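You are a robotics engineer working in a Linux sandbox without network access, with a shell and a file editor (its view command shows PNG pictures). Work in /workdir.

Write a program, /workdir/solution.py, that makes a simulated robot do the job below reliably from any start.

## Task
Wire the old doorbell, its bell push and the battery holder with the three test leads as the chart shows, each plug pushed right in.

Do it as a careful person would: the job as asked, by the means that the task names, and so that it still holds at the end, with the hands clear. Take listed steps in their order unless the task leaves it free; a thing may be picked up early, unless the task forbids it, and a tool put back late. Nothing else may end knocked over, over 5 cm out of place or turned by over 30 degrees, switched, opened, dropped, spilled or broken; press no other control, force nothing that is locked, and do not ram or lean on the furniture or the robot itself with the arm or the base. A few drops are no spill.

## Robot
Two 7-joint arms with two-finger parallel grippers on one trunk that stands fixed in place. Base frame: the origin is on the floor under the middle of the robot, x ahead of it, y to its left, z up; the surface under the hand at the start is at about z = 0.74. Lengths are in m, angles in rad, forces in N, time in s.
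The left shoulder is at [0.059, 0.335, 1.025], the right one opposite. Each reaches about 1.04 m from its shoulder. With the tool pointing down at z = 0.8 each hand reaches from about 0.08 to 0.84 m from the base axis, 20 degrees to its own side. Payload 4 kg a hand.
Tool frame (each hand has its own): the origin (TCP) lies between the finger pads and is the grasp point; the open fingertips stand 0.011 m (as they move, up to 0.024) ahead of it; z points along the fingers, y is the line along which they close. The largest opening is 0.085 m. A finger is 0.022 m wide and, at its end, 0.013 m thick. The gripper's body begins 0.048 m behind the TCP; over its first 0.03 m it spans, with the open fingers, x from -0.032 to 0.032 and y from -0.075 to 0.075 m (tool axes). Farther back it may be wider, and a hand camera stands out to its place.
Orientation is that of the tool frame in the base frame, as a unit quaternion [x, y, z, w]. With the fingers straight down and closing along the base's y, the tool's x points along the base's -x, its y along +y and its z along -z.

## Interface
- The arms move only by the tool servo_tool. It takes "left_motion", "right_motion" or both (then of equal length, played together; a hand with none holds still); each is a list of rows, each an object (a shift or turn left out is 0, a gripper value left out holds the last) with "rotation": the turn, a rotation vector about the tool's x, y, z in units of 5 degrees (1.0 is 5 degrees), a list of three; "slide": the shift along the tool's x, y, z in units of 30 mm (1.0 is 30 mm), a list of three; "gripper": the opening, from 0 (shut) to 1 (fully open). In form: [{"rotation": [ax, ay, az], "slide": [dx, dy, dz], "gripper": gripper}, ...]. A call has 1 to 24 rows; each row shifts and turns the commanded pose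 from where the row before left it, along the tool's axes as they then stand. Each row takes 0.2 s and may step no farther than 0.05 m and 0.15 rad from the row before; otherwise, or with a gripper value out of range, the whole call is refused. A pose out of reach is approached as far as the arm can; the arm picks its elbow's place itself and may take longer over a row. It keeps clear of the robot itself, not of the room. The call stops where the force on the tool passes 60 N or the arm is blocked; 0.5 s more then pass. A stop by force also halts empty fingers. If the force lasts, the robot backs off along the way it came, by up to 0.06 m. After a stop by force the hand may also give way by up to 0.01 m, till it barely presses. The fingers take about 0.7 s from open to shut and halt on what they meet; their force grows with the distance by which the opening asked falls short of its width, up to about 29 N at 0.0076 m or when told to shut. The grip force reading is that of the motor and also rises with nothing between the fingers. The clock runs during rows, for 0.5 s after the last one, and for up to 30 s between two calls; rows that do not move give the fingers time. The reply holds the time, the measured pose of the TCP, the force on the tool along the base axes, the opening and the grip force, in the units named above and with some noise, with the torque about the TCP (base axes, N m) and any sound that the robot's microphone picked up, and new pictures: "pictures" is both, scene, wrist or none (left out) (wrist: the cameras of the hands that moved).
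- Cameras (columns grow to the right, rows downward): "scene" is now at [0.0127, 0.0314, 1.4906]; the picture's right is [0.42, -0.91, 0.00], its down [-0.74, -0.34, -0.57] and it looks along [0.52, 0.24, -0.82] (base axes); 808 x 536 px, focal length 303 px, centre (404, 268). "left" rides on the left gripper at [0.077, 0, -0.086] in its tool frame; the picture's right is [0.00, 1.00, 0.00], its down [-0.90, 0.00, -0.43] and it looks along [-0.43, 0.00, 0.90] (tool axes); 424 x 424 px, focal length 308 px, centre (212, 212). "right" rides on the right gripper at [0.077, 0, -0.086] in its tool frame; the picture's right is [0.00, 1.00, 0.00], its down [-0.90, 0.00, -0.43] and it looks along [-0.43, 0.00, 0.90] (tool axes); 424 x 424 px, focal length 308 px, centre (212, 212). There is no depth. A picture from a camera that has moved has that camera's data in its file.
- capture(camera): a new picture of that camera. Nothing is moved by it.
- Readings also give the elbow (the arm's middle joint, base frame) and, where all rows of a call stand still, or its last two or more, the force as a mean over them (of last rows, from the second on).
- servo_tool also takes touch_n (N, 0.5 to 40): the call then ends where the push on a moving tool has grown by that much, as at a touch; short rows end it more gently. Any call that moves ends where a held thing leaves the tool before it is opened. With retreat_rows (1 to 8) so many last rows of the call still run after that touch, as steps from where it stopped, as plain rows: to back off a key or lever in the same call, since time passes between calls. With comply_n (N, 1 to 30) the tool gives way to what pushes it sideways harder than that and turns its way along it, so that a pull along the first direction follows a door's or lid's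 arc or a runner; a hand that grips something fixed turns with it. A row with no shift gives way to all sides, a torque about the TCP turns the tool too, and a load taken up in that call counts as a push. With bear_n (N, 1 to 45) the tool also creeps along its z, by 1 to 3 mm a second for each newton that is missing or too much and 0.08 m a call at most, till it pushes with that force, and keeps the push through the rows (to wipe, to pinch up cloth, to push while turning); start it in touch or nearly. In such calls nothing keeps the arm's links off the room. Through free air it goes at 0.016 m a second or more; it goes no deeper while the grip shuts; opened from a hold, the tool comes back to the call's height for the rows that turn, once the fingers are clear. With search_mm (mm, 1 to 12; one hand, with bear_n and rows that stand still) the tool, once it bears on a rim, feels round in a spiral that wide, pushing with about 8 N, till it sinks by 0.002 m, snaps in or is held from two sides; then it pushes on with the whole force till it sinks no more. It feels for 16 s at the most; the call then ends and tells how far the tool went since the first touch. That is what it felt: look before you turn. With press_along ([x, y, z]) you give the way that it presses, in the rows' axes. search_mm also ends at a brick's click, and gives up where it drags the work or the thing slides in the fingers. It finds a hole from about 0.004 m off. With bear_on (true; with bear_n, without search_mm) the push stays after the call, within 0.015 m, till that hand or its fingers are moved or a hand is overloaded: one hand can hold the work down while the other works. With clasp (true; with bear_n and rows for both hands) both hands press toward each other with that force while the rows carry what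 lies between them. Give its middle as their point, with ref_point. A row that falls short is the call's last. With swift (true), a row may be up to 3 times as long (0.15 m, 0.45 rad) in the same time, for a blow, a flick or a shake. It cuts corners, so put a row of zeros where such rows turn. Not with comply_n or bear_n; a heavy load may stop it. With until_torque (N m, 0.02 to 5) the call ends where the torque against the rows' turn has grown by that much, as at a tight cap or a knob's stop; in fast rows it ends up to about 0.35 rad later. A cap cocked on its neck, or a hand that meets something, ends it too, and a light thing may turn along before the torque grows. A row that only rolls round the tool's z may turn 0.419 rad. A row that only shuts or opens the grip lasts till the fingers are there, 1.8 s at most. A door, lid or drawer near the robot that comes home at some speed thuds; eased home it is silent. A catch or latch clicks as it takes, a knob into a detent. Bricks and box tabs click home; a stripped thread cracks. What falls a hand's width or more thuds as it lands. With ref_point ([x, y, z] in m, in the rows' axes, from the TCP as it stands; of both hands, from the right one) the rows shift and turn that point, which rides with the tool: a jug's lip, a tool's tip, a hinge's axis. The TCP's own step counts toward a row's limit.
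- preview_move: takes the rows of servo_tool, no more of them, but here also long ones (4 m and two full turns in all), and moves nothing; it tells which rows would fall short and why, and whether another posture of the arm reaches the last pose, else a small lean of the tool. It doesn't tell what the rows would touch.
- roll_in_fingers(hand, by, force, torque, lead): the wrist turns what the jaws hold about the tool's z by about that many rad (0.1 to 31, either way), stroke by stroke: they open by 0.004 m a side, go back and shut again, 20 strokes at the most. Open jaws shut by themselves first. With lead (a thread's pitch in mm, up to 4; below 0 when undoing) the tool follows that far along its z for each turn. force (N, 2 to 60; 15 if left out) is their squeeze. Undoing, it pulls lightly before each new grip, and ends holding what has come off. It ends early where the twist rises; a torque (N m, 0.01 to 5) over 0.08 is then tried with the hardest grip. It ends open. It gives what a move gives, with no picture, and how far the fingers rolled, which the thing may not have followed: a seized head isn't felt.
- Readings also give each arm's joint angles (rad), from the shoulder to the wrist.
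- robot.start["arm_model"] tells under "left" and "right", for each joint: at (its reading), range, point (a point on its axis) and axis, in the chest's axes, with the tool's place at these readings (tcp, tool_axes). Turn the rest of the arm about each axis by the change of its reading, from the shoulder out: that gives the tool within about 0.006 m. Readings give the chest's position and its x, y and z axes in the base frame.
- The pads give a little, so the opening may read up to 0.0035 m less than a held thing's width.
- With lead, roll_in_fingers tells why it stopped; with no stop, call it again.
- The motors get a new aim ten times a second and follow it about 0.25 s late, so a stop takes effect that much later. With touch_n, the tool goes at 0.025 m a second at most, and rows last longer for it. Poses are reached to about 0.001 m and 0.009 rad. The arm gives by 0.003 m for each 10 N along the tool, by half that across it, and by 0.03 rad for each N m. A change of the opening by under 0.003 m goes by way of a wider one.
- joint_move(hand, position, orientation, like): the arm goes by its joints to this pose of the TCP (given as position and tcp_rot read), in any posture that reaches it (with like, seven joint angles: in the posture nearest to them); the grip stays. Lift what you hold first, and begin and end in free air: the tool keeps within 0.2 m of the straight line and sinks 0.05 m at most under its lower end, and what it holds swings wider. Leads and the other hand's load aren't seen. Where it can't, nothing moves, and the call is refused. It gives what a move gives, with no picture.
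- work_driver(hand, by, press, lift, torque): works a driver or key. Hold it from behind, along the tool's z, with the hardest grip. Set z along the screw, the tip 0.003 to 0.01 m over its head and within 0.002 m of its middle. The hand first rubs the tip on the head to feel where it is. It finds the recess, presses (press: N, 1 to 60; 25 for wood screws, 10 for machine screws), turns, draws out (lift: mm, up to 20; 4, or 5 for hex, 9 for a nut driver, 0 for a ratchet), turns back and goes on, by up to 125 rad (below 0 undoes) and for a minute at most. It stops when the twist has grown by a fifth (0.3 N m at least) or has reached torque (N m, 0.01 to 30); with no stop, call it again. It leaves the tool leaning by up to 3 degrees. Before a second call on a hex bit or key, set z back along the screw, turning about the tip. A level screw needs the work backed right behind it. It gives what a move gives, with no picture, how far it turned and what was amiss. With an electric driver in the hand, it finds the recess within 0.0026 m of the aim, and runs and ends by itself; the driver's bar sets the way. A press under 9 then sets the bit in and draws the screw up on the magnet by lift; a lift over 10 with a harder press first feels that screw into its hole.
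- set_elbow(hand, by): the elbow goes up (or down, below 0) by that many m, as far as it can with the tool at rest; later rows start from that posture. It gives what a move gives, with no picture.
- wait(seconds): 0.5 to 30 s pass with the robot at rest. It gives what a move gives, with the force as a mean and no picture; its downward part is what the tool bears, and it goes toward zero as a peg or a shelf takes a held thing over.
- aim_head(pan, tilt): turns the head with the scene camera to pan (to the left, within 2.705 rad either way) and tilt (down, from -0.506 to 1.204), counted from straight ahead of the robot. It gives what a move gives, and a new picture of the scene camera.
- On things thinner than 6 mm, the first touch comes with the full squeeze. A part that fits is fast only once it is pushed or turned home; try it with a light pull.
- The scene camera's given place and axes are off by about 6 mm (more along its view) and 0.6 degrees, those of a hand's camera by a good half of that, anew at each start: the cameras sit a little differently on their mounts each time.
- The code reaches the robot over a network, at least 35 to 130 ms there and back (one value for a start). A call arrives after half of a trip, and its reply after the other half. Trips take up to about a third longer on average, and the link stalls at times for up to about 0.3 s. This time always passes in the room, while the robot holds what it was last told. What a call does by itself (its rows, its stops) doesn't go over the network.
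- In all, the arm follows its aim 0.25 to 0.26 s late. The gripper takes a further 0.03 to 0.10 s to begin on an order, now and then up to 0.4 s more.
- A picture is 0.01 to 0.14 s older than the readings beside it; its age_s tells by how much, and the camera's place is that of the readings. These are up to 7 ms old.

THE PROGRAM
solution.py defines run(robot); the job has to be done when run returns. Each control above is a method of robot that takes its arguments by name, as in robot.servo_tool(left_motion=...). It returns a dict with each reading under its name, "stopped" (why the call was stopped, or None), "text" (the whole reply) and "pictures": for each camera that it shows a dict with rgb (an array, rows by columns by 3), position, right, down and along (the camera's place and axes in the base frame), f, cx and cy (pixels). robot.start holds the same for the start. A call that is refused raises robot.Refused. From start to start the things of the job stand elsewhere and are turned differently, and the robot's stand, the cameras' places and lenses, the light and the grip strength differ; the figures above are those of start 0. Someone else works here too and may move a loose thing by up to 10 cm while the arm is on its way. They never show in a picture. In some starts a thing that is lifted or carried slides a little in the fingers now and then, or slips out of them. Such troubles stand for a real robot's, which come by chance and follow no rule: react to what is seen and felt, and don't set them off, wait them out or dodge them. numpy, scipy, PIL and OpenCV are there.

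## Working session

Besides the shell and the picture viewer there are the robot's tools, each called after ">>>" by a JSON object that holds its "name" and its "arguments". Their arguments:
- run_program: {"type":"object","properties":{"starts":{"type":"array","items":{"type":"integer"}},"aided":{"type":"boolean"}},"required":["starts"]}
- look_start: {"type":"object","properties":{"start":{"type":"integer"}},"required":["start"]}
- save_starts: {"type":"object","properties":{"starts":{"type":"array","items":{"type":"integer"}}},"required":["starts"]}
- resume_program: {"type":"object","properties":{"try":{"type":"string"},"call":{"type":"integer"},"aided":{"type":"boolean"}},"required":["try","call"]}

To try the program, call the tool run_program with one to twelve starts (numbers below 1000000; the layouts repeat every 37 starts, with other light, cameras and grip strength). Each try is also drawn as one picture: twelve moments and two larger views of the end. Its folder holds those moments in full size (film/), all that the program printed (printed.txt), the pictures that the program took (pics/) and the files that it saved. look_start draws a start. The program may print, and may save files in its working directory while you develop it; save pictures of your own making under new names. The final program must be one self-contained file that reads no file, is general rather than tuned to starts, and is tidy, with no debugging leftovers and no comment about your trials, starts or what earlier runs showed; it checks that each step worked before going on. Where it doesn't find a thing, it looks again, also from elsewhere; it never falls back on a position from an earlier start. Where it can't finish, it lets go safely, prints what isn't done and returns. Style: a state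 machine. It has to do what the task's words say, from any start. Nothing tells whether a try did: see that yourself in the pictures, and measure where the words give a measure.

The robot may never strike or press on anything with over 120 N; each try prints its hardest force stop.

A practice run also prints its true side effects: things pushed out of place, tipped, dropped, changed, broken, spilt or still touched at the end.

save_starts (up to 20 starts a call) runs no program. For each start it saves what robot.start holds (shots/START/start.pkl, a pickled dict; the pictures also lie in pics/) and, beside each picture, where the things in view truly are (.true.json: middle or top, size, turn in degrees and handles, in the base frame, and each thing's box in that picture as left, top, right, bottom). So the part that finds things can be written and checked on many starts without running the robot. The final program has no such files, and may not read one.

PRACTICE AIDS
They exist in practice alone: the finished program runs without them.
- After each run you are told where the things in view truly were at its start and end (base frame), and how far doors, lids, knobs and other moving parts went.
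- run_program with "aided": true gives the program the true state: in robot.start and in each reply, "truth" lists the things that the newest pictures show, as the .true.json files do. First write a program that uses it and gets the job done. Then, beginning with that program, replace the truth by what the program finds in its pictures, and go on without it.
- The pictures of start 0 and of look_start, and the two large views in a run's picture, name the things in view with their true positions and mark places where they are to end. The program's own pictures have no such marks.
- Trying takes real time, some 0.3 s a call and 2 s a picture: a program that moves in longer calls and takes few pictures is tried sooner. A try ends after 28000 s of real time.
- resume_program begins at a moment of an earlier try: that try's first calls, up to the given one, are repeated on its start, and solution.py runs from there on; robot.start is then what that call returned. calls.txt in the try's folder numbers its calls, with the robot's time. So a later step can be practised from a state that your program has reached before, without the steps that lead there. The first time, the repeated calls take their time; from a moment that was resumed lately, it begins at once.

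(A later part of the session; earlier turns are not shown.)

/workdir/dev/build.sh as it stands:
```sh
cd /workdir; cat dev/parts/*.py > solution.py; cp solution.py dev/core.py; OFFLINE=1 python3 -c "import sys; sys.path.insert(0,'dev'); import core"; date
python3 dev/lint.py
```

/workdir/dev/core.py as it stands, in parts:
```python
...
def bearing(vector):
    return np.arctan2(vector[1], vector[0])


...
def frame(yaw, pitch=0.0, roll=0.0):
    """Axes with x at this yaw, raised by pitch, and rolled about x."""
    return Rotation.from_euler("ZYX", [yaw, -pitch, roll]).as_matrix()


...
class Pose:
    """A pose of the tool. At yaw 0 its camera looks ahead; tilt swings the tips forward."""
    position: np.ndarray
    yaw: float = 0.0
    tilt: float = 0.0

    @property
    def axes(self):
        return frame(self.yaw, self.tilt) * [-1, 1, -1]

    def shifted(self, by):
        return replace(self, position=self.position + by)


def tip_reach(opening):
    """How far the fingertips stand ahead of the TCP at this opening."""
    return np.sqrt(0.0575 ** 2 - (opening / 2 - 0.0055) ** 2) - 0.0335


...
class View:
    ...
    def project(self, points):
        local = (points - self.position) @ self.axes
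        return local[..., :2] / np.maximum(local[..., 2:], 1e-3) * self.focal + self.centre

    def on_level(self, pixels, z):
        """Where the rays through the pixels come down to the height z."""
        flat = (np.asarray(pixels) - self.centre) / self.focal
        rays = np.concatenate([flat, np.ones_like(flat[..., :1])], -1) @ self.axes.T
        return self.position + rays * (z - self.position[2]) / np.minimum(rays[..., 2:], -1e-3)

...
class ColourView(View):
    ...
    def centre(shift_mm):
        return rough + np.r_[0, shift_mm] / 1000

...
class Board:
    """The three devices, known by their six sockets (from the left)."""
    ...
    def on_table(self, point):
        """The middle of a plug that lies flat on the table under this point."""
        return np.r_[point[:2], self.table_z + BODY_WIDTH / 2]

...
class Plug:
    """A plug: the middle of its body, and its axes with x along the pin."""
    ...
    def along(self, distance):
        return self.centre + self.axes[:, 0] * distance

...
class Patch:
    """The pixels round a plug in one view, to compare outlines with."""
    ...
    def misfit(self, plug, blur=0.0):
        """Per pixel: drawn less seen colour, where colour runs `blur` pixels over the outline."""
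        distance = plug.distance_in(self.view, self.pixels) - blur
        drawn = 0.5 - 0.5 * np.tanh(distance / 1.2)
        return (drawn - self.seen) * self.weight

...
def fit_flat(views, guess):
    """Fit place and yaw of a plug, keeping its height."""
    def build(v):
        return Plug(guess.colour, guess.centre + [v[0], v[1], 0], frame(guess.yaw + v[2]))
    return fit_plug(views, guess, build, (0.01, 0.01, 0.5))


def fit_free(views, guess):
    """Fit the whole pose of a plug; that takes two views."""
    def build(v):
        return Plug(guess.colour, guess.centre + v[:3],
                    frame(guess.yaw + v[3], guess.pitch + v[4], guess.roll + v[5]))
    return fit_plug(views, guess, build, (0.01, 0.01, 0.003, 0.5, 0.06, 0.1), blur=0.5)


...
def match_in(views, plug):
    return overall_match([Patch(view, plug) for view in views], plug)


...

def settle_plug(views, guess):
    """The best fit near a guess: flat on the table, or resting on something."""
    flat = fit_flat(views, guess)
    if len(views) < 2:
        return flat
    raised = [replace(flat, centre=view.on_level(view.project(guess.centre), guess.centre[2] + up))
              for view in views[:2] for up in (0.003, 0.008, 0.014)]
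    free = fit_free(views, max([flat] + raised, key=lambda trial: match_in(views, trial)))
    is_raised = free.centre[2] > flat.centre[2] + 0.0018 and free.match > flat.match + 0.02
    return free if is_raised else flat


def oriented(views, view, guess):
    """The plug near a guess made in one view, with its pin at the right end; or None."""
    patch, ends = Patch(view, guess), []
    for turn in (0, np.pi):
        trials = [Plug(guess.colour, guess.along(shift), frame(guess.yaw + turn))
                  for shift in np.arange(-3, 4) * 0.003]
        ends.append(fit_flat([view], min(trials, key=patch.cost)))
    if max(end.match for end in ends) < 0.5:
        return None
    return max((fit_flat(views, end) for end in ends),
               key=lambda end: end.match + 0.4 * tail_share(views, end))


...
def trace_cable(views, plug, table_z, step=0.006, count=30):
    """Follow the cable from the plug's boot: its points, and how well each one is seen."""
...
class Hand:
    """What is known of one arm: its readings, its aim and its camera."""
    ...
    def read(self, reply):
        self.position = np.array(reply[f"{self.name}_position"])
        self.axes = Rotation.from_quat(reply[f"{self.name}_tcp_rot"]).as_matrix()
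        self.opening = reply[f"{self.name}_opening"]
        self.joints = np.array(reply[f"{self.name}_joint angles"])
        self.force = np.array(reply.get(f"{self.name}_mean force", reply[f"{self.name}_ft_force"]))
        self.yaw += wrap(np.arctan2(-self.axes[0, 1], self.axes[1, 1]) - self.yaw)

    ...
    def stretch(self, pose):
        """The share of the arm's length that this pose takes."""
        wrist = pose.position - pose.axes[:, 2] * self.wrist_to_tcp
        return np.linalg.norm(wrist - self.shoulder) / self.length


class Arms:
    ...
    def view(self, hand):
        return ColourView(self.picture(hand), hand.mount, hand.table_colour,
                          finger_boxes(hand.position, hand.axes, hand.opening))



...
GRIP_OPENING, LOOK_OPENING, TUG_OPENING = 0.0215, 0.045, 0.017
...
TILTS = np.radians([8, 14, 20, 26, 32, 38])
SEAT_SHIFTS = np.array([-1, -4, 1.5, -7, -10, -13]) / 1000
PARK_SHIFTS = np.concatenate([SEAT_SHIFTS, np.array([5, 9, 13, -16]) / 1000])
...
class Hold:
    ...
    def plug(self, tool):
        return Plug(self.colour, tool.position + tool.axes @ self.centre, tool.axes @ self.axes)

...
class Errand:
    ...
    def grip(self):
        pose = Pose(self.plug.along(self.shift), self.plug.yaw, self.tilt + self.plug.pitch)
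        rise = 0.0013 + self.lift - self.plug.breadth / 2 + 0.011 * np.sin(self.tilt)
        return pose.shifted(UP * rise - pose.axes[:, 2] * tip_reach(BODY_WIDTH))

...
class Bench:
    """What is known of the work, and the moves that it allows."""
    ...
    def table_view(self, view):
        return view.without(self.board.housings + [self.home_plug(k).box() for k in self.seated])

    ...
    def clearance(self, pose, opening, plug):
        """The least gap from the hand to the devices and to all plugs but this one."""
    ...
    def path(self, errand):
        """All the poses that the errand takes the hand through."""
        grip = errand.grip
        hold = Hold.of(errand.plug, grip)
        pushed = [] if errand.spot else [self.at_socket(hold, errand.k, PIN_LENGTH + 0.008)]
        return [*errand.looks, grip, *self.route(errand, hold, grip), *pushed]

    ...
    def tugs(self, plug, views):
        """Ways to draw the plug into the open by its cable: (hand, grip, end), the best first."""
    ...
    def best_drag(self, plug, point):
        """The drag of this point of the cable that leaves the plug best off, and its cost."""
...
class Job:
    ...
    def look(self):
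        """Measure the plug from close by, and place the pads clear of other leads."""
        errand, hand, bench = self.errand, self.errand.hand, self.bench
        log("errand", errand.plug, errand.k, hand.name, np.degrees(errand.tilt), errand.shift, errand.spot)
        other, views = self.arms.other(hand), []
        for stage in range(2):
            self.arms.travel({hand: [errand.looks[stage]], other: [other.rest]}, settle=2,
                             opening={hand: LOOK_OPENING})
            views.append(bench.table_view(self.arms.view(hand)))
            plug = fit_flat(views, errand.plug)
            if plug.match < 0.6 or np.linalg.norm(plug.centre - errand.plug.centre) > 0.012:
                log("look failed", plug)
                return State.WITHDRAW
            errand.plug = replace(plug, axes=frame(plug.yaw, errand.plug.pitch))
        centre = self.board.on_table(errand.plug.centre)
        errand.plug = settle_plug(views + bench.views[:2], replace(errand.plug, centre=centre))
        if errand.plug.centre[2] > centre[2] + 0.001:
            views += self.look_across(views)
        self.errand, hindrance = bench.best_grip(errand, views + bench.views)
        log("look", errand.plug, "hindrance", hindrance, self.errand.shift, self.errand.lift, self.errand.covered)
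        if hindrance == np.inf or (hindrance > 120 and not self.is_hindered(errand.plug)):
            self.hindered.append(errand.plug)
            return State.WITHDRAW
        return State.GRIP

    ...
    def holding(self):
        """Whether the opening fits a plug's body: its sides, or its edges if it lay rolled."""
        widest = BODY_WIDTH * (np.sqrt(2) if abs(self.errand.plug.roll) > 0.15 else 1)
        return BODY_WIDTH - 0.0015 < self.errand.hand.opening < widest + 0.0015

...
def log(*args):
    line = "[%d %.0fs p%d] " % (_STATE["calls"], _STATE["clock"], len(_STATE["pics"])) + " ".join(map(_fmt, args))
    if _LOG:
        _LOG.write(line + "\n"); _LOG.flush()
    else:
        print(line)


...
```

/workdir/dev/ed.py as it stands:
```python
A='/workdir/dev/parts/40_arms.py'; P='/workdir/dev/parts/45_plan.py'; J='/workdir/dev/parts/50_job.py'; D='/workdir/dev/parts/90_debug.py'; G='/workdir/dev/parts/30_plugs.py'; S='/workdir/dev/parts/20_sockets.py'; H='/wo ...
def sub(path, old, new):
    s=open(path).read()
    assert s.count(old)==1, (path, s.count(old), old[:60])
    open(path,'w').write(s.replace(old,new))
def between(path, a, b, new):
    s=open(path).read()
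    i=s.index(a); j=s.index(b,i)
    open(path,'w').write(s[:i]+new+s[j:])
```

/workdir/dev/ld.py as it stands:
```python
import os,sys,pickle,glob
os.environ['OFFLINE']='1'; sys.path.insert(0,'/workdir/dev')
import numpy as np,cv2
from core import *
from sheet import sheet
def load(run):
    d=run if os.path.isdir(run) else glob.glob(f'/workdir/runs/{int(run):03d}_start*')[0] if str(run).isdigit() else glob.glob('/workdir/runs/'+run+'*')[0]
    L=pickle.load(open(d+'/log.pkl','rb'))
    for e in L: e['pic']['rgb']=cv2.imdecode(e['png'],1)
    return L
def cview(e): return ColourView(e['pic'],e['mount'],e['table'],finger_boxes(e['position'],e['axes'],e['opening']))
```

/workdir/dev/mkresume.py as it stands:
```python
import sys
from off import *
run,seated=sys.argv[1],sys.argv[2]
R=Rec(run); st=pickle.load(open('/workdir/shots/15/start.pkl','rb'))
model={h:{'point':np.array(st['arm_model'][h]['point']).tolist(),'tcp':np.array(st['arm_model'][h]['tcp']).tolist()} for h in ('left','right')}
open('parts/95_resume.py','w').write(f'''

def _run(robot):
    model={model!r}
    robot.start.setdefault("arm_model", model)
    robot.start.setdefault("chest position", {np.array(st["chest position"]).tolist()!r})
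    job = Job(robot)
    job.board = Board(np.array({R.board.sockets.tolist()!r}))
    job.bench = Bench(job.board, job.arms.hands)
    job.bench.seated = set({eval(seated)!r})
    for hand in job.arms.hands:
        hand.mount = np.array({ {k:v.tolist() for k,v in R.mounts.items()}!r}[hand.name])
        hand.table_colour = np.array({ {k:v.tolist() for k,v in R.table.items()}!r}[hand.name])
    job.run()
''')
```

```bash
cd /workdir && cut -c1-230 runs/030_start481792/log.txt | grep -v -E "joints|attempt|options"; cat dev/show.py
```

```text
[3 445s p2] survey [<b 0.6935 -0.0933 0.7473 y58 p0 m0.89> <b 0.5924 0.0317 0.7473 y47 p0 m0.89>]
[12 461s p4] tug <b 0.6935 -0.0933 0.7473 y58 p0 m0.89> right [0.5942 -0.1222 0.7664] -23.04 [0.5542 -0.1222 0.7694] 0.0029
[18 469s p6] survey [<b 0.6496 -0.0894 0.7473 y63 p0 m0.90> <b 0.5921 0.0314 0.7473 y46 p0 m0.89>]
[26 485s p8] tug <b 0.6496 -0.0894 0.7473 y63 p0 m0.90> right [0.556 -0.1266 0.7646] -30.76 [0.5184 -0.1129 0.7676] 0.0029
[32 492s p10] survey [<b 0.6111 -0.0865 0.7473 y73 p0 m0.89> <b 0.5808 0.0198 0.7473 y28 p0 m0.89>]
[41 512s p12] tug <b 0.6111 -0.0865 0.7473 y73 p0 m0.89> right [0.5451 -0.136 0.7664] -11.84 [0.4915 -0.091 0.7694] 0.0029
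[47 520s p14] survey [<b 0.5708 -0.0923 0.7473 y17 p0 m0.87> <b 0.5503 -0.0207 0.7473 y-0 p-0 m0.84>]
[47 520s p14] errand <b 0.5708 -0.0923 0.7473 y17 p0 m0.87> 4 right 14 -0.001 None
[54 539s p17] across <b 0.5676 -0.0960 0.7655 y11 p8 m0.87> -9.48 <b 0.5688 -0.0955 0.7631 y9 p48 m0.88> 24.23 -58.18 0.19
[54 539s p17] look <b 0.5688 -0.0955 0.7631 y9 p48 m0.88> hindrance 0 -0.001 0 False
[57 547s p17]   ! stopped in row 5 (right hand): the force on the tool changed by as much as was asked; the  None
[57 547s p17] gripped 17.05 0.0263
[62 553s p19] survey [<b 0.5711 -0.0924 0.7473 y17 p0 m0.87> <b 0.5506 -0.0208 0.7473 y-0 p-0 m0.83>]
[62 553s p19] errand <b 0.5711 -0.0924 0.7473 y17 p0 m0.87> 4 right 14 -0.001 None
[69 570s p22] across <b 0.5683 -0.0954 0.7636 y12 p14 m0.86> 9.291 <b 0.5689 -0.0954 0.7630 y9 p48 m0.88> 23.86 -57.14 0.19
[69 570s p22] look <b 0.5689 -0.0954 0.7630 y9 p48 m0.88> hindrance 0 -0.001 0 False
[71 577s p22]   ! stopped in row 5 (right hand): the force on the tool changed by as much as was asked; the  None
[71 577s p22] gripped 17.63 0.0264
[76 583s p24] survey [<b 0.5710 -0.0922 0.7473 y17 p0 m0.87> <b 0.5506 -0.0207 0.7473 y0 p0 m0.82>]
[76 583s p24] errand <b 0.5710 -0.0922 0.7473 y17 p0 m0.87> 4 right 14 -0.001 None
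[83 602s p27] across <b 0.5674 -0.0960 0.7659 y10 p8 m0.87> -9.787 <b 0.5691 -0.0956 0.7625 y9 p47 m0.83> -22.23 -58.35 0.19
[83 602s p27] look <b 0.5691 -0.0956 0.7625 y9 p47 m0.83> hindrance 0 -0.001 0 False
[86 611s p27]   ! stopped in row 4 (right hand): the force on the tool changed by as much as was asked; the  None
[86 611s p27] gripped 12.16 0.0253
[91 616s p29] survey [<b 0.5707 -0.0922 0.7473 y17 p0 m0.87> <b 0.5501 -0.0207 0.7473 y-0 p-0 m0.85>]
[99 632s p31] tug <b 0.5707 -0.0922 0.7473 y17 p0 m0.87> right [0.5312 -0.1077 0.7646] -138.3 [0.4937 -0.094 0.7676] 0.0029
[105 642s p33] survey [<b 0.5002 -0.0179 0.7537 y7 p-3 m0.85> <b 0.5088 -0.0532 0.7473 y94 p0 m0.85>]
[114 658s p35] tug <b 0.5088 -0.0532 0.7473 y94 p0 m0.85> right [0.4629 -0.1211 0.7652] 9.938 [0.456 -0.1605 0.7682] 0.0027
[118 664s p35] limber right [-0.4 0.8 -1.4 1.6 0.8 1.4 2.2] [0.5 -0.2 1.0]
[119 667s p35] limber right [-0.8 0.3 -0.9 1.8 0.2 1.2 2.6] [0.4 -0.3 1.0]
[122 669s p37] survey [<b 0.4935 -0.0169 0.7545 y33 p-1 m0.92> <b 0.5081 -0.0984 0.7473 y92 p0 m0.83>]
[131 691s p39] tug <b 0.5081 -0.0984 0.7473 y92 p0 m0.83> right [0.4796 -0.1529 0.7712] 37.86 [0.449 -0.1786 0.7742] 0.0033
[137 698s p41] survey [<b 0.4860 -0.0411 0.7473 y22 p0 m0.90> <b 0.4824 -0.1601 0.7473 y50 p0 m0.85>]
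[137 698s p41] errand <b 0.4824 -0.1601 0.7473 y50 p0 m0.85> 4 right 14 -0.001 None
[141 705s p43] look <b 0.4834 -0.1596 0.7473 y49 p0 m0.86> hindrance 0 -0.001 0 True
[145 715s p43] gripped -0.3303 0.0189
[148 719s p43] limber right [-0.6 0.7 -1.5 1.8 0.8 1.1 2.9] [0.5 -0.2 1.0]
[149 722s p43] limber right [-0.8 0.3 -0.9 1.8 0.2 1.2 2.6] [0.4 -0.3 1.0]
[152 724s p45] survey [<b 0.4859 -0.0411 0.7473 y21 p0 m0.90> <b 0.4821 -0.1598 0.7473 y49 p0 m0.85>]
[152 724s p45] errand <b 0.4821 -0.1598 0.7473 y49 p0 m0.85> 4 right 14 -0.001 None
[156 730s p47] look <b 0.4832 -0.1595 0.7473 y49 p0 m0.85> hindrance 0 -0.001 0 True
[160 741s p47] gripped 0.1979 0.0193
[165 746s p49] survey [<b 0.4861 -0.0412 0.7473 y21 p0 m0.90> <b 0.4822 -0.1594 0.7473 y49 p0 m0.85>]
[165 746s p49] errand <b 0.4861 -0.0412 0.7473 y21 p0 m0.90> 3 left 20 -0.001 None
[169 754s p51] look <b 0.4865 -0.0418 0.7473 y20 p0 m0.90> hindrance 0 -0.001 0 False
[175 764s p51] gripped -0.3794 0.014
[176 775s p51] carried True [0.2 0.3 0.4] 0.014
[177 775s p52] sight [0.8 1.1] 1.165 0.9283
[179 778s p52] aligned [-2.9 0.3 0.5]
[180 782s p52] entered [10.4 0.6 0.2] [-4.0 3.2 1.2]
[181 785s p52] pushed [17.4 0.5 -0.1] [-14.3 4.8 3.9] 1
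[182 786s p52] pushed [17.4 0.6 -0.2] [-14.9 3.6 2.9] 1
[186 791s p53] seat 3 -0.5347 0.9089
[190 794s p55] survey [<b 0.4910 -0.1527 0.7473 y-58 p-0 m0.89>]
[190 794s p55] errand <b 0.4910 -0.1527 0.7473 y-58 p-0 m0.89> 4 right 14 -0.001 None
[194 801s p57] look <b 0.4912 -0.1534 0.7473 y-58 p-0 m0.89> hindrance 515.9 -0.013 0.004 False
[198 808s p59] survey [<b 0.4911 -0.1527 0.7473 y-58 p-0 m0.89>]
[207 825s p61] tug <b 0.4911 -0.1527 0.7473 y-58 p-0 m0.89> right [0.4849 -0.1031 0.7752] -108.2 [0.4649 -0.0685 0.7782] 0.0033
[213 834s p63] survey [<b 0.4697 -0.1165 0.7473 y-65 p-0 m0.87>]
[213 834s p63] errand <b 0.4697 -0.1165 0.7473 y-65 p-0 m0.87> 4 right 14 -0.001 None
[217 840s p65] look <b 0.4697 -0.1177 0.7473 y-66 p-0 m0.86> hindrance 0 -0.001 0.004 False
[222 850s p65] gripped 0.9189 0.0148
[223 861s p65] carried True [0.2 1.0 -0.1] 0.0148
[224 861s p66] sight [1.9 -0.8] 0.8754 0.9183
[228 866s p66] aligned [-4.2 0.1 0.4]
[229 869s p66]   ! stopped in row 13 (right hand): the force on the tool changed by as much as was asked; the None
[229 869s p66] entered [1.9 -0.1 -1.4] [-1.8 -0.3 -0.8]
[231 871s p67] sight [1.7 -1.1] 0.8695 0.9249
[232 873s p67] aligned [-3.4 0.5 1.9]
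[233 876s p67]   ! stopped in row 12 (right hand): the force on the tool changed by as much as was asked; the None
[233 876s p67] entered [1.7 -0.1 1.6] [0.2 0.0 0.0]
[235 877s p68] sight [1.4 -1.5] 0.8709 0.938
[238 881s p68] aligned [-2.8 0.6 -1.7]
[239 884s p68] entered [9.8 -0.1 -3.7] [-5.9 -0.9 -1.6]
[240 888s p68] pushed [14.6 0.3 -3.5] [-19.2 -3.5 5.7] 0
[241 890s p68] pushed [17.1 0.3 -3.3] [-18.0 -2.8 4.0] 0
[242 891s p68] pushed [19.0 0.4 -3.2] [-18.3 -1.2 3.3] 1
[243 893s p68] pushed [19.4 0.5 -3.0] [-21.6 -1.9 4.5] 1
[247 898s p69] seat 4 0.8099 0.9126
[250 901s p70] seat 0 -0.1431 0.8908
[250 901s p70] seat 1 0.2767 0.8965
[253 905s p71] seat 2 -0.09198 0.9109
[253 905s p71] seat 3 -0.7107 0.9073
[256 910s p72] seat 4 0.4435 0.9133
[256 910s p72] seat 5 -0.947 0.8759
[258 913s p72] elbow 0.293 GRIP
[258 913s p72] real seconds 667.2
from ld import *
L=load(sys.argv[1]); idx=[int(a) for a in sys.argv[2].split(',')]
s=float(sys.argv[3]) if len(sys.argv)>3 else 1.0
cols=int(sys.argv[4]) if len(sys.argv)>4 else 3
sheet([L[i-1]['pic']['rgb'] for i in idx],'/workdir/view/a.png',cols,s,[f"p{i} {L[i-1]['state']}" for i in idx])
```

```bash
cd /workdir/dev && python3 show.py 30 15,16,17,42,43,65,66,69 0.95 4
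```

```text
(no output)
```

View /workdir/view/a.png

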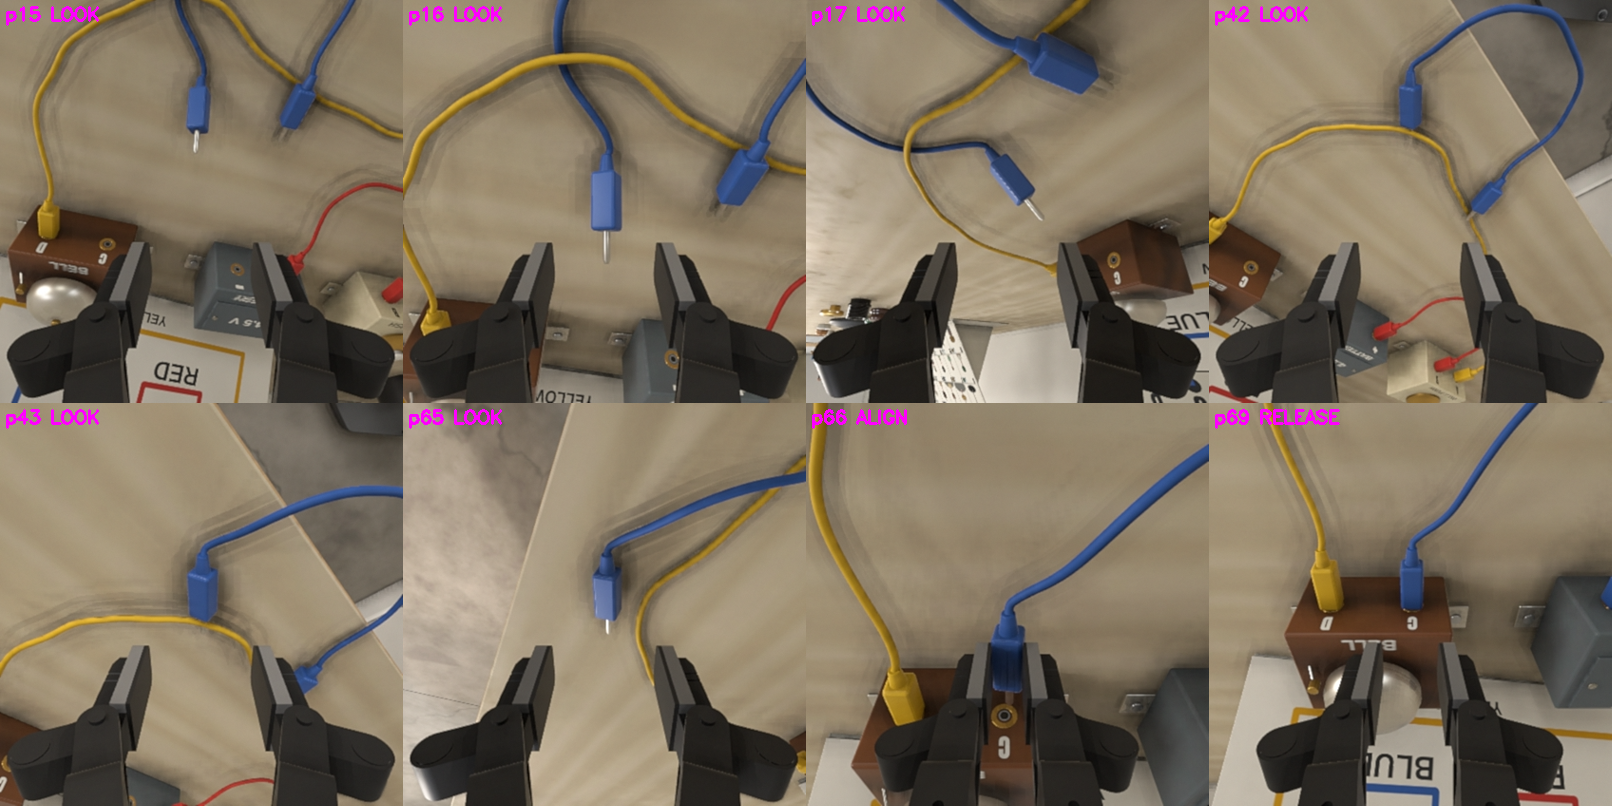

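```bash
cd /workdir/dev && python3 - <<'E'
from ed import *
sub(P,'''        pose = Pose(self.plug.along(self.shift), self.plug.yaw, self.tilt + self.plug.pitch)
''','''        tilt = min(self.tilt + self.plug.pitch, MAX_TILT)
        pose = Pose(self.plug.along(self.shift), self.plug.yaw, tilt)
''')
sub(P,'''SEAT_SHIFTS = ''','''MAX_TILT = np.radians(48)    # beyond this the hand's camera comes down on the table
SEAT_SHIFTS = ''')
E
rm parts/95_resume.py; sh build.sh; cat > t_rl.py <<'E'
from off import *
from multiprocessing import Pool
def job(d):
    r=[]; L=load(d); txt=open(d+'/log.txt').read()
    import re
    for m in re.finditer(r'p(\d+)\] look <(\w) (\S+) (\S+) (\S+) y(\S+) p(\S+) m',txt):
        i=int(m[1]); 
        idx=[j for j in range(i-3,i) if L[j]['state']=='LOOK'][:2]
        sv=[j for j in range(idx[0]) if L[j]['state']=='SURVEY']; k=len(sv)-1
        while k>0 and sv[k-1]==sv[k]-1: k-=1
        e=L[idx[0]]; board=Board(e['sockets']); b=Bench(board,()); b.seated=e['seated']
        V=[b.table_view(cview(L[j])) for j in idx+sv[k:k+2]]
        col={'r':'red','b':'blue','y':'yellow'}[m[2]]
        g=Plug(col,board.on_table(np.array([float(m[3]),float(m[4]),0])),frame(np.radians(float(m[6]))))
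        flat=fit_flat(V,g)
        tr=[Plug(col,V[1].on_level(V[1].project(flat.centre),flat.centre[2]+0.002),frame(flat.yaw,0,ro)) for ro in (-0.3,0.3)]
        q=fit_free(V,max(tr,key=lambda t:match_in(V,t)))
        ps=[Patch(v,flat) for v in V]
        c=lambda p:min(sum(np.sum(x.misfit(p,bl)**2) for x in ps) for bl in (-.3,0,.3,.6))
        r.append((d[14:],i,col[0],np.array([float(m[5])-flat.centre[2],q.centre[2]-flat.centre[2],0,0,0,0])*1000+[0,0,np.degrees(q.roll),flat.match,q.match-flat.match,c(q)/c(flat)]))
    return r
if __name__=='__main__':
    ds=[d for n in (19,23,24,30) for d in glob.glob(f'/workdir/runs/{n:03d}_*') if os.path.exists(d+'/log.pkl')]
    with Pool(2) as p: r=sum(p.map(job,ds,1),[])
    print(len(r)); A=np.array([x[3] for x in r]); A[:,2]=abs(A[:,2]); print(np.percentile(A,[0,1,5,50,95,99,100],axis=0).round(3))
    for x in sorted(r,key=lambda x:-abs(x[3][2]))[:22]: print(x[:3],x[3].round(3))
E
time OMP_NUM_THREADS=1 OPENBLAS_NUM_THREADS=1 python3 t_rl.py
```

```text
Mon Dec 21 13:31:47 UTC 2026
unused: []
unused members: []
217
[[-0.044 -1.993  0.029  0.658 -0.013  0.365]
 [-0.044 -1.194  0.292  0.739 -0.007  0.404]
 [-0.043 -0.721  0.562  0.843 -0.004  0.895]
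 [ 0.003  0.33   2.333  0.887  0.003  0.964]
 [ 1.945  2.346  4.382  0.908  0.024  0.994]
 [14.246 14.807 18.524  0.916  0.135  1.004]
 [15.829 17.267 24.933  0.923  0.181  1.025]]
('023_start109', 63, 'b') [ 7.985  7.931 24.933  0.658  0.181  0.615]
('030_start481792', 47, 'b') [ 0.029  2.354 20.265  0.849  0.064  0.663]
('030_start481792', 43, 'b') [ 0.029  2.524 19.899  0.856  0.054  0.658]
('030_start481792', 17, 'b') [15.829 16.844 11.306  0.73   0.141  0.372]
('030_start481792', 27, 'b') [15.229 17.267 10.806  0.737  0.132  0.365]
('030_start481792', 22, 'b') [15.729 15.918 10.59   0.746  0.124  0.384]
('030_start481792', 65, 'b') [0.029 1.694 8.852 0.856 0.022 0.9  ]
('024_start96', 14, 'y') [-0.043 -1.993 -6.718  0.85   0.018  0.897]
('019_start50', 18, 'y') [-0.028 -1.156  5.298  0.836  0.006  0.939]
('019_start50', 26, 'y') [-0.028 -0.604  4.678  0.837  0.006  0.92 ]
('023_start109', 67, 'b') [ 2.885  3.381 -4.673  0.838  0.027  0.895]
('019_start44', 16, 'y') [-0.033  0.572 -4.309  0.881  0.004  0.987]
('019_start40', 34, 'b') [ 3.766  3.703 -4.175  0.859  0.032  0.771]
('023_start95', 48, 'r') [4.088 4.02  4.147 0.877 0.024 0.852]
('019_start46', 20, 'y') [ 0.032 -0.883  4.077  0.849  0.003  0.972]
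('019_start42', 16, 'y') [-0.003  0.946 -4.06   0.884  0.001  0.949]
('019_start44', 32, 'b') [-0.033  1.02  -4.006  0.897 -0.001  0.964]
('024_start96', 21, 'y') [-0.043  1.524  3.967  0.855  0.001  0.991]
('024_start99', 14, 'y') [ 0.008 -0.127  3.852  0.867 -0.004  0.943]
('024_start104', 42, 'b') [ 1.905  1.767 -3.825  0.906  0.003  0.892]
('030_start481792', 57, 'b') [0.029 1.66  3.796 0.885 0.007 0.931]
('023_start109', 14, 'y') [-0.015 -0.701  3.776  0.875  0.003  0.965]
real	4m5.850s
user	6m30.662s
sys	1m8.306s
```

```bash
cd /workdir/dev && python3 - <<'E'
from ed import *
between(G,"def settle_plug","def oriented",'''def settle_plug(views, guess):
    """The best fit near a guess: flat on the table, on an edge, or resting on something."""
    flat = fit_flat(views, guess)
    if len(views) < 2:
        return flat
    lies = ((0.002, -0.3), (0.002, 0.3), (0.003, 0.0), (0.008, 0.0), (0.014, 0.0))
    raised = [Plug(flat.colour, view.on_level(view.project(guess.centre), guess.centre[2] + up),
                   frame(flat.yaw, 0.0, roll)) for view in views[:2] for up, roll in lies]
    free = fit_free(views, max([flat] + raised, key=lambda trial: match_in(views, trial)))
    is_raised = free.centre[2] > flat.centre[2] + 0.0018 or free.is_rolled
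    return free if is_raised and free.match > flat.match + 0.02 else flat


''')
sub(G,'''    @property
    def breadth''','''    @property
    def is_rolled(self):
        return abs(self.roll) > 0.14

    @property
    def breadth''')
sub(J,"abs(self.errand.plug.roll) > 0.15","self.errand.plug.is_rolled")
sub(J,"if errand.plug.centre[2] > centre[2] + 0.001:","if errand.plug.centre[2] > centre[2] + 0.001 or errand.plug.is_rolled:")
E
python3 mkresume.py 027_start481792 '[0,1,2,5]' && sh build.sh; sed -n '250,251p;303,304p;379,380p' ../runs/027_start481792/calls.txt
```

```text
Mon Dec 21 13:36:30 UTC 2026
unused: []
unused members: []
250 396.2 s servo_tool
251 396.3 s capture
303 490.2 s servo_tool
304 490.3 s capture
379 608.7 s servo_tool
380 608.8 s capture
```

>>> {"name": "resume_program", "arguments": {"try": "027_start481792", "call": 272}}

```text
start 481792: the program ran to its end; ended at 710 s after 167 calls; force stops 0; side effects: none; picture: runs/031_start481792/film.png
truly, at the start (base frame, m): red test lead middle [0.56, -0.125, 0.743]; red test plug middle [0.633, -0.042, 0.747], turned -74.0 degrees; red test plug middle [0.666, -0.158, 0.747], turned -74.0 degrees; blue test lead middle [0.518, 0.123, 0.744]; blue test plug middle [0.626, 0.152, 0.747], turned -106.0 degrees; blue test plug middle [0.587, 0.039, 0.747], turned -107.0 degrees; yellow test lead middle [0.503, 0.025, 0.743]; yellow test plug middle [0.686, 0.235, 0.747], turned -101.0 degrees; yellow test plug middle [0.59, -0.241, 0.747], turned -102.0 degrees
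truly, at the end (base frame, m): red test lead middle [0.621, 0.115, 0.765]; red test plug middle [0.712, 0.183, 0.776], turned -90.0 degrees; red test plug middle [0.712, 0.047, 0.776], turned -90.0 degrees; blue test lead middle [0.625, -0.069, 0.772]; blue test plug middle [0.712, -0.007, 0.776], turned -90.0 degrees; blue test plug middle [0.712, -0.143, 0.776], turned -90.0 degrees; yellow test lead middle [0.586, 0.041, 0.755]; yellow test plug middle [0.712, 0.237, 0.776], turned -90.0 degrees; yellow test plug middle [0.712, -0.197, 0.776], turned -90.0 degrees
The blue plug for bell C sits askew in the fingers and is set down to be gripped anew.
The blue plug for bell C has slipped out of the fingers.
All six plugs are right in.
```

>>> {"name": "resume_program", "arguments": {"try": "027_start481792", "call": 189}}

```text
start 481792: the program ran to its end; ended at 526 s after 144 calls; force stops 0; side effects: none; picture: runs/032_start481792/film.png
truly, at the start (base frame, m): red test lead middle [0.56, -0.125, 0.743]; red test plug middle [0.633, -0.042, 0.747], turned -74.0 degrees; red test plug middle [0.666, -0.158, 0.747], turned -74.0 degrees; blue test lead middle [0.518, 0.123, 0.744]; blue test plug middle [0.626, 0.152, 0.747], turned -106.0 degrees; blue test plug middle [0.587, 0.039, 0.747], turned -107.0 degrees; yellow test lead middle [0.503, 0.025, 0.743]; yellow test plug middle [0.686, 0.235, 0.747], turned -101.0 degrees; yellow test plug middle [0.59, -0.241, 0.747], turned -102.0 degrees
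truly, at the end (base frame, m): red test lead middle [0.621, 0.115, 0.765]; red test plug middle [0.712, 0.183, 0.776], turned -90.0 degrees; red test plug middle [0.712, 0.047, 0.776], turned -90.0 degrees; blue test lead middle [0.629, -0.069, 0.753]; blue test plug middle [0.712, -0.007, 0.776], turned -90.0 degrees; blue test plug middle [0.713, -0.094, 0.759], turned -69.0 degrees; yellow test lead middle [0.588, 0.034, 0.751]; yellow test plug middle [0.712, 0.237, 0.776], turned -90.0 degrees; yellow test plug middle [0.712, -0.197, 0.776], turned -90.0 degrees
No plug right in at: bell C
```

```bash
cd /workdir && for r in 031 032; do echo == $r; cut -c1-200 runs/${r}_start481792/log.txt | grep -v -E "joints|attempt|options|limber|seat [0125]|aligned"; done
```

```text
== 031
[3 445s p2] survey [<b 0.6935 -0.0933 0.7473 y58 p0 m0.89> <b 0.5924 0.0317 0.7473 y47 p0 m0.89>]
[12 462s p4] tug <b 0.6935 -0.0933 0.7473 y58 p0 m0.89> right [0.5734 -0.1107 0.7646] -36.15 [0.5358 -0.0971 0.7676] 0.0028
[18 470s p6] survey [<b 0.6530 -0.0879 0.7473 y61 p0 m0.89> <b 0.5851 0.0292 0.7473 y37 p0 m0.89>]
[26 488s p8] tug <b 0.6530 -0.0879 0.7473 y61 p0 m0.89> right [0.5914 -0.1298 0.7646] 2.982 [0.5514 -0.1298 0.7676] 0.0028
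[32 496s p10] survey [<b 0.5851 0.0287 0.7473 y38 p0 m0.89> <b 0.6157 -0.1005 0.7473 y59 p0 m0.88>]
[32 496s p10] errand <b 0.6157 -0.1005 0.7473 y59 p0 m0.88> 4 right 14 -0.001 None
[39 516s p13] across <b 0.6141 -0.1017 0.7549 y62 p14 m0.90> 10.92 <b 0.6143 -0.1015 0.7545 y62 p21 m0.88> 28.4 -6.407 0.19
[39 516s p13] look <b 0.6143 -0.1015 0.7545 y62 p21 m0.88> hindrance 0 -0.001 0 False
[43 525s p13] gripped -0.2336 0.0143
[44 537s p13] carried True [0.0 0.5 -1.0] 0.0139
[45 537s p14] sight [-9.9 -6.1] 1.062 0.9077
[48 543s p14]   ! stopped in row 11 (right hand): the force on the tool changed by as much as was asked; the None
[55 553s p16] survey [<b 0.5888 0.0277 0.7473 y38 p0 m0.89> <b 0.6374 -0.1459 0.7473 y23 p0 m0.86>]
[55 553s p16] errand <b 0.6374 -0.1459 0.7473 y23 p0 m0.86> 4 right 14 -0.001 None
[62 571s p19] across <b 0.6343 -0.1466 0.7570 y26 p15 m0.91> 15.5 <b 0.6349 -0.1464 0.7564 y26 p26 m0.89> 38.13 -43.19 0.19
[62 571s p19] look <b 0.6349 -0.1464 0.7564 y26 p26 m0.89> hindrance 0 -0.001 0 False
[66 581s p19] gripped 0.1898 0.0196
[67 585s p19]   ! stopped in row 6 (right hand): the held thing left the tool; the commanded pose is now the None
[67 585s p19] carried False [0.0 -0.6 -0.2] 0.0003
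[72 590s p21] survey [<b 0.5892 0.0280 0.7473 y38 p0 m0.89> <b 0.6493 -0.1339 0.7473 y29 p0 m0.86>]
[72 590s p21] errand <b 0.6493 -0.1339 0.7473 y29 p0 m0.86> 4 right 14 -0.001 None
[79 608s p24] across <b 0.6456 -0.1351 0.7576 y32 p16 m0.90> 16.38 <b 0.6465 -0.1345 0.7562 y32 p26 m0.90> 38.34 -36.92 0.19
[79 608s p24] look <b 0.6465 -0.1345 0.7562 y32 p26 m0.90> hindrance 0 -0.001 0 False
[85 620s p24] gripped -1.02 0.0193
[86 631s p24] carried True [0.4 0.2 0.8] 0.0193
[87 631s p25] sight [-0.8536 -0.2988] 1.104 0.8707
[92 639s p25] entered [11.2 0.7 0.5] [-4.7 0.9 1.8]
[93 643s p25] pushed [17.7 0.8 -0.4] [-13.8 -0.7 4.4] 1
[94 644s p25] pushed [17.8 0.9 -0.6] [-14.8 0.1 2.7] 1
[98 649s p26] seat 4 0.5309 0.8043
[102 653s p28] survey [<b 0.5957 0.0226 0.7473 y48 p0 m0.89>]
[102 653s p28] errand <b 0.5957 0.0226 0.7473 y48 p0 m0.89> 3 left 20 -0.001 None
[106 659s p30] look <b 0.5964 0.0224 0.7473 y47 p0 m0.88> hindrance 0 -0.001 0 True
[112 669s p30] gripped -0.5323 0.0141
[113 678s p30] carried True [-0.6 -0.4 0.5] 0.0141
[114 678s p31] sight [1.9 2.6] 1.178 0.937
[117 684s p31] entered [10.7 0.6 -0.1] [-4.4 1.5 -0.3]
[118 688s p31] pushed [17.1 0.6 -0.1] [-14.0 5.4 3.9] 1
[119 689s p31] pushed [17.2 0.5 -0.3] [-17.7 6.4 3.8] 1
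[123 693s p32] seat 3 -0.3609 0.8978
[129 702s p34] seat 3 -0.5758 0.9027
[132 706s p35] seat 4 0.216 0.864
[134 710s p35] elbow 0.296 INSPECT
[134 710s p35] real seconds 414.5
== 032
[3 336s p2] survey [<b 0.5954 0.0298 0.7473 y57 p0 m0.89> <b 0.7175 -0.1198 0.7473 y19 p0 m0.87>]
[9 344s p6] survey [<b 0.5952 0.0295 0.7473 y57 p0 m0.89> <b 0.7175 -0.1196 0.7473 y19 p0 m0.89>]
[15 352s p10] survey [<b 0.5955 0.0295 0.7473 y57 p0 m0.88> <b 0.7174 -0.1196 0.7473 y19 p0 m0.87>]
[21 359s p14] survey [<b 0.5954 0.0298 0.7473 y57 p0 m0.89> <b 0.7175 -0.1196 0.7473 y19 p0 m0.88>]
[27 365s p18] survey [<b 0.5954 0.0298 0.7473 y57 p0 m0.89> <b 0.7177 -0.1195 0.7473 y19 p0 m0.88>]
[33 372s p22] survey [<b 0.5953 0.0298 0.7473 y57 p0 m0.88> <b 0.7175 -0.1193 0.7473 y20 p0 m0.88>]
[39 380s p26] survey [<b 0.5953 0.0296 0.7473 y57 p0 m0.89> <b 0.7174 -0.1196 0.7473 y19 p0 m0.87>]
[45 386s p30] survey [<b 0.7177 -0.1196 0.7473 y19 p0 m0.89> <b 0.5955 0.0299 0.7473 y57 p0 m0.89>]
[45 386s p30] errand <b 0.5955 0.0299 0.7473 y57 p0 m0.89> 3 left 20 -0.001 None
[49 393s p32] look <b 0.5961 0.0295 0.7473 y57 p0 m0.88> hindrance 0 -0.001 0 True
[54 403s p32] gripped -0.3299 0.0142
[55 411s p32] carried True [0.5 -0.4 0.1] 0.0142
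[56 411s p33] sight [1.6 2.9] 1.196 0.9374
[60 419s p33] entered [10.2 0.4 0.3] [-4.1 0.8 1.3]
[61 422s p33] pushed [16.6 0.4 0.0] [-16.2 5.3 5.1] 1
[62 424s p33] pushed [16.6 0.4 -0.1] [-16.7 4.5 3.3] 1
[66 428s p34] seat 3 -0.3622 0.9032
[70 432s p36] survey [<b 0.7113 -0.0997 0.7473 y43 p0 m0.86>]
[75 438s p38] seat 3 -0.3239 0.9096
[78 443s p39] seat 4 -6.759 0
[82 447s p41] survey [<b 0.7110 -0.0995 0.7473 y43 p0 m0.87>]
[87 454s p43] seat 3 -0.4542 0.9049
[90 458s p44] seat 4 -6.576 0
[94 462s p46] survey [<b 0.7112 -0.0998 0.7473 y43 p0 m0.86>]
[99 468s p48] seat 3 -0.2821 0.9054
[102 473s p49] seat 4 -5.557 0
[106 478s p51] survey [<b 0.7113 -0.0997 0.7473 y43 p0 m0.87>]
[111 484s p53] seat 3 -0.4852 0.9062
[114 489s p54] seat 4 -6.979 0
[118 493s p56] survey [<b 0.7113 -0.0995 0.7473 y44 p0 m0.87>]
[123 500s p58] seat 3 -0.5076 0.9048
[126 504s p59] seat 4 -5.903 0
[130 508s p61] survey [<b 0.7114 -0.0995 0.7473 y43 p0 m0.87>]
[135 514s p63] seat 3 -0.4404 0.9025
[138 519s p64] seat 4 -5.959 0
[142 524s p66] survey [<b 0.7111 -0.0995 0.7473 y43 p0 m0.86>]
[143 526s p66] elbow 0.297 INSPECT
[143 526s p66] real seconds 258.9
```

```bash
cd /workdir/dev && python3 show.py 32 1,2,3,4,35,36 1.2 3; cat > t_tug.py <<'E'
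from off import *
import core
L=load(sys.argv[1]); i=int(sys.argv[2]); e=L[i-1]
st=pickle.load(open('/workdir/shots/15/start.pkl','rb'))
b=Bench(Board(e['sockets']),(Hand('left',st),Hand('right',st))); b.seated=e['seated']
b.loose=[Plug(*q) for q in e['loose']]
b.views=[b.table_view(cview(L[j])) for j in (i-3,i-2)]
V=b.views+[b.table_view(cview(L[j])) for j in (i-1,i)]
plug=max(b.loose,key=lambda q:q.centre[0]); log(plug)
cable,seen=trace_cable(V,plug,b.board.table_z)
for n in range(3,len(cable)-2,2):
    point,yaw=cable[n],bearing(cable[n-2]-cable[n+2])
    grip=Pose(np.r_[point[:2],max(point[2]-0.006,b.board.table_z+0.0004)+tip_reach(0.004)],yaw)
    log(n,point,seen[n-1:n+2].min(),np.degrees(yaw),b.best_drag(plug,point),b.clearance(grip,TUG_OPENING,plug),[h.stretch(grip) for h in b.hands])
T=b.tugs(plug,V); print(len(T))
for h,g,en in T[:6]: log(h.name,g.position,np.degrees(g.yaw),en.position)
E
python3 t_tug.py 32 3 | cut -c10-; sed -n 3,16p ../runs/032_start481792/calls.txt
```

```text
 <b 0.7175 -0.1198 0.7473 y19 p0 m0.00>
 3 [0.676 -0.1293 0.7493] 0.2771 17.4 [[-0.07 0.0 0.0] 0.3843] 0.004527 [1.05 0.8903]
 5 [0.6653 -0.1347 0.7453] 0.2771 26.76 [[-0.0658 0.0239 0.0] 0.3803] 0.01034 [1.043 0.8739]
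 7 [0.6546 -0.1401 0.7443] 0.2789 21.14 [[-0.0658 0.0239 0.0] 0.3611] 0.01495 [1.036 0.8578]
 9 [0.643 -0.1433 0.7425] 0.2883 8.012 [[-0.0658 0.0239 0.0] 0.351] 0.0215 [1.027 0.8416]
 11 [0.6311 -0.1434 0.7425] 0.3722 -6.988 [[-0.0658 0.0239 0.0] 0.3507] 0.0401 [1.014 0.8261]
 13 [0.6195 -0.1404 0.7435] 0.3926 -21.99 [[-0.0658 0.0239 0.0] 0.3579] 0.0516 [0.9996 0.8125]
 15 [0.609 -0.1346 0.7435] 0.4231 -29.49 [[-0.0658 0.0239 0.0] 0.371] 0.05837 [0.9836 0.8019]
 17 [0.5986 -0.1287 0.7425] 0.395 -33.24 [[-0.07 0.0 0.0] 0.3689] 0.06733 [0.9677 0.7914]
 19 [0.5891 -0.1215 0.7425] 0.395 -38.87 [[-0.07 0.0 0.0] 0.3534] 0.07541 [0.9515 0.7828]
 21 [0.58 -0.1136 0.7445] 0.3954 -44.49 [[-0.07 0.0 0.0] 0.3618] 0.0837 [0.9352 0.7755]
 23 [0.572 -0.1047 0.7435] 0.4145 -46.37 [[-0.0658 -0.0239 0.0] 0.3668] 0.09244 [0.9191 0.7704]
 25 [0.5634 -0.0963 0.7425] 0.4145 -44.49 [[-0.0658 -0.0239 0.0] 0.3509] 0.0976 [0.9029 0.7646]
 27 [0.5549 -0.0879 0.7435] 0.2653 -53.83 [[-0.0658 -0.0239 0.0] 0.3639] 0.1018 [0.8867 0.7591]

3 4.1 s capture
4 8.8 s servo_tool
5 8.8 s capture
6 11.5 s servo_tool
7 11.6 s capture
8 14.8 s servo_tool
9 14.8 s capture
10 17.2 s servo_tool
11 17.2 s capture
12 18.4 s servo_tool
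13 22.1 s servo_tool
14 22.1 s capture
15 24.7 s servo_tool
16 24.8 s capture
```

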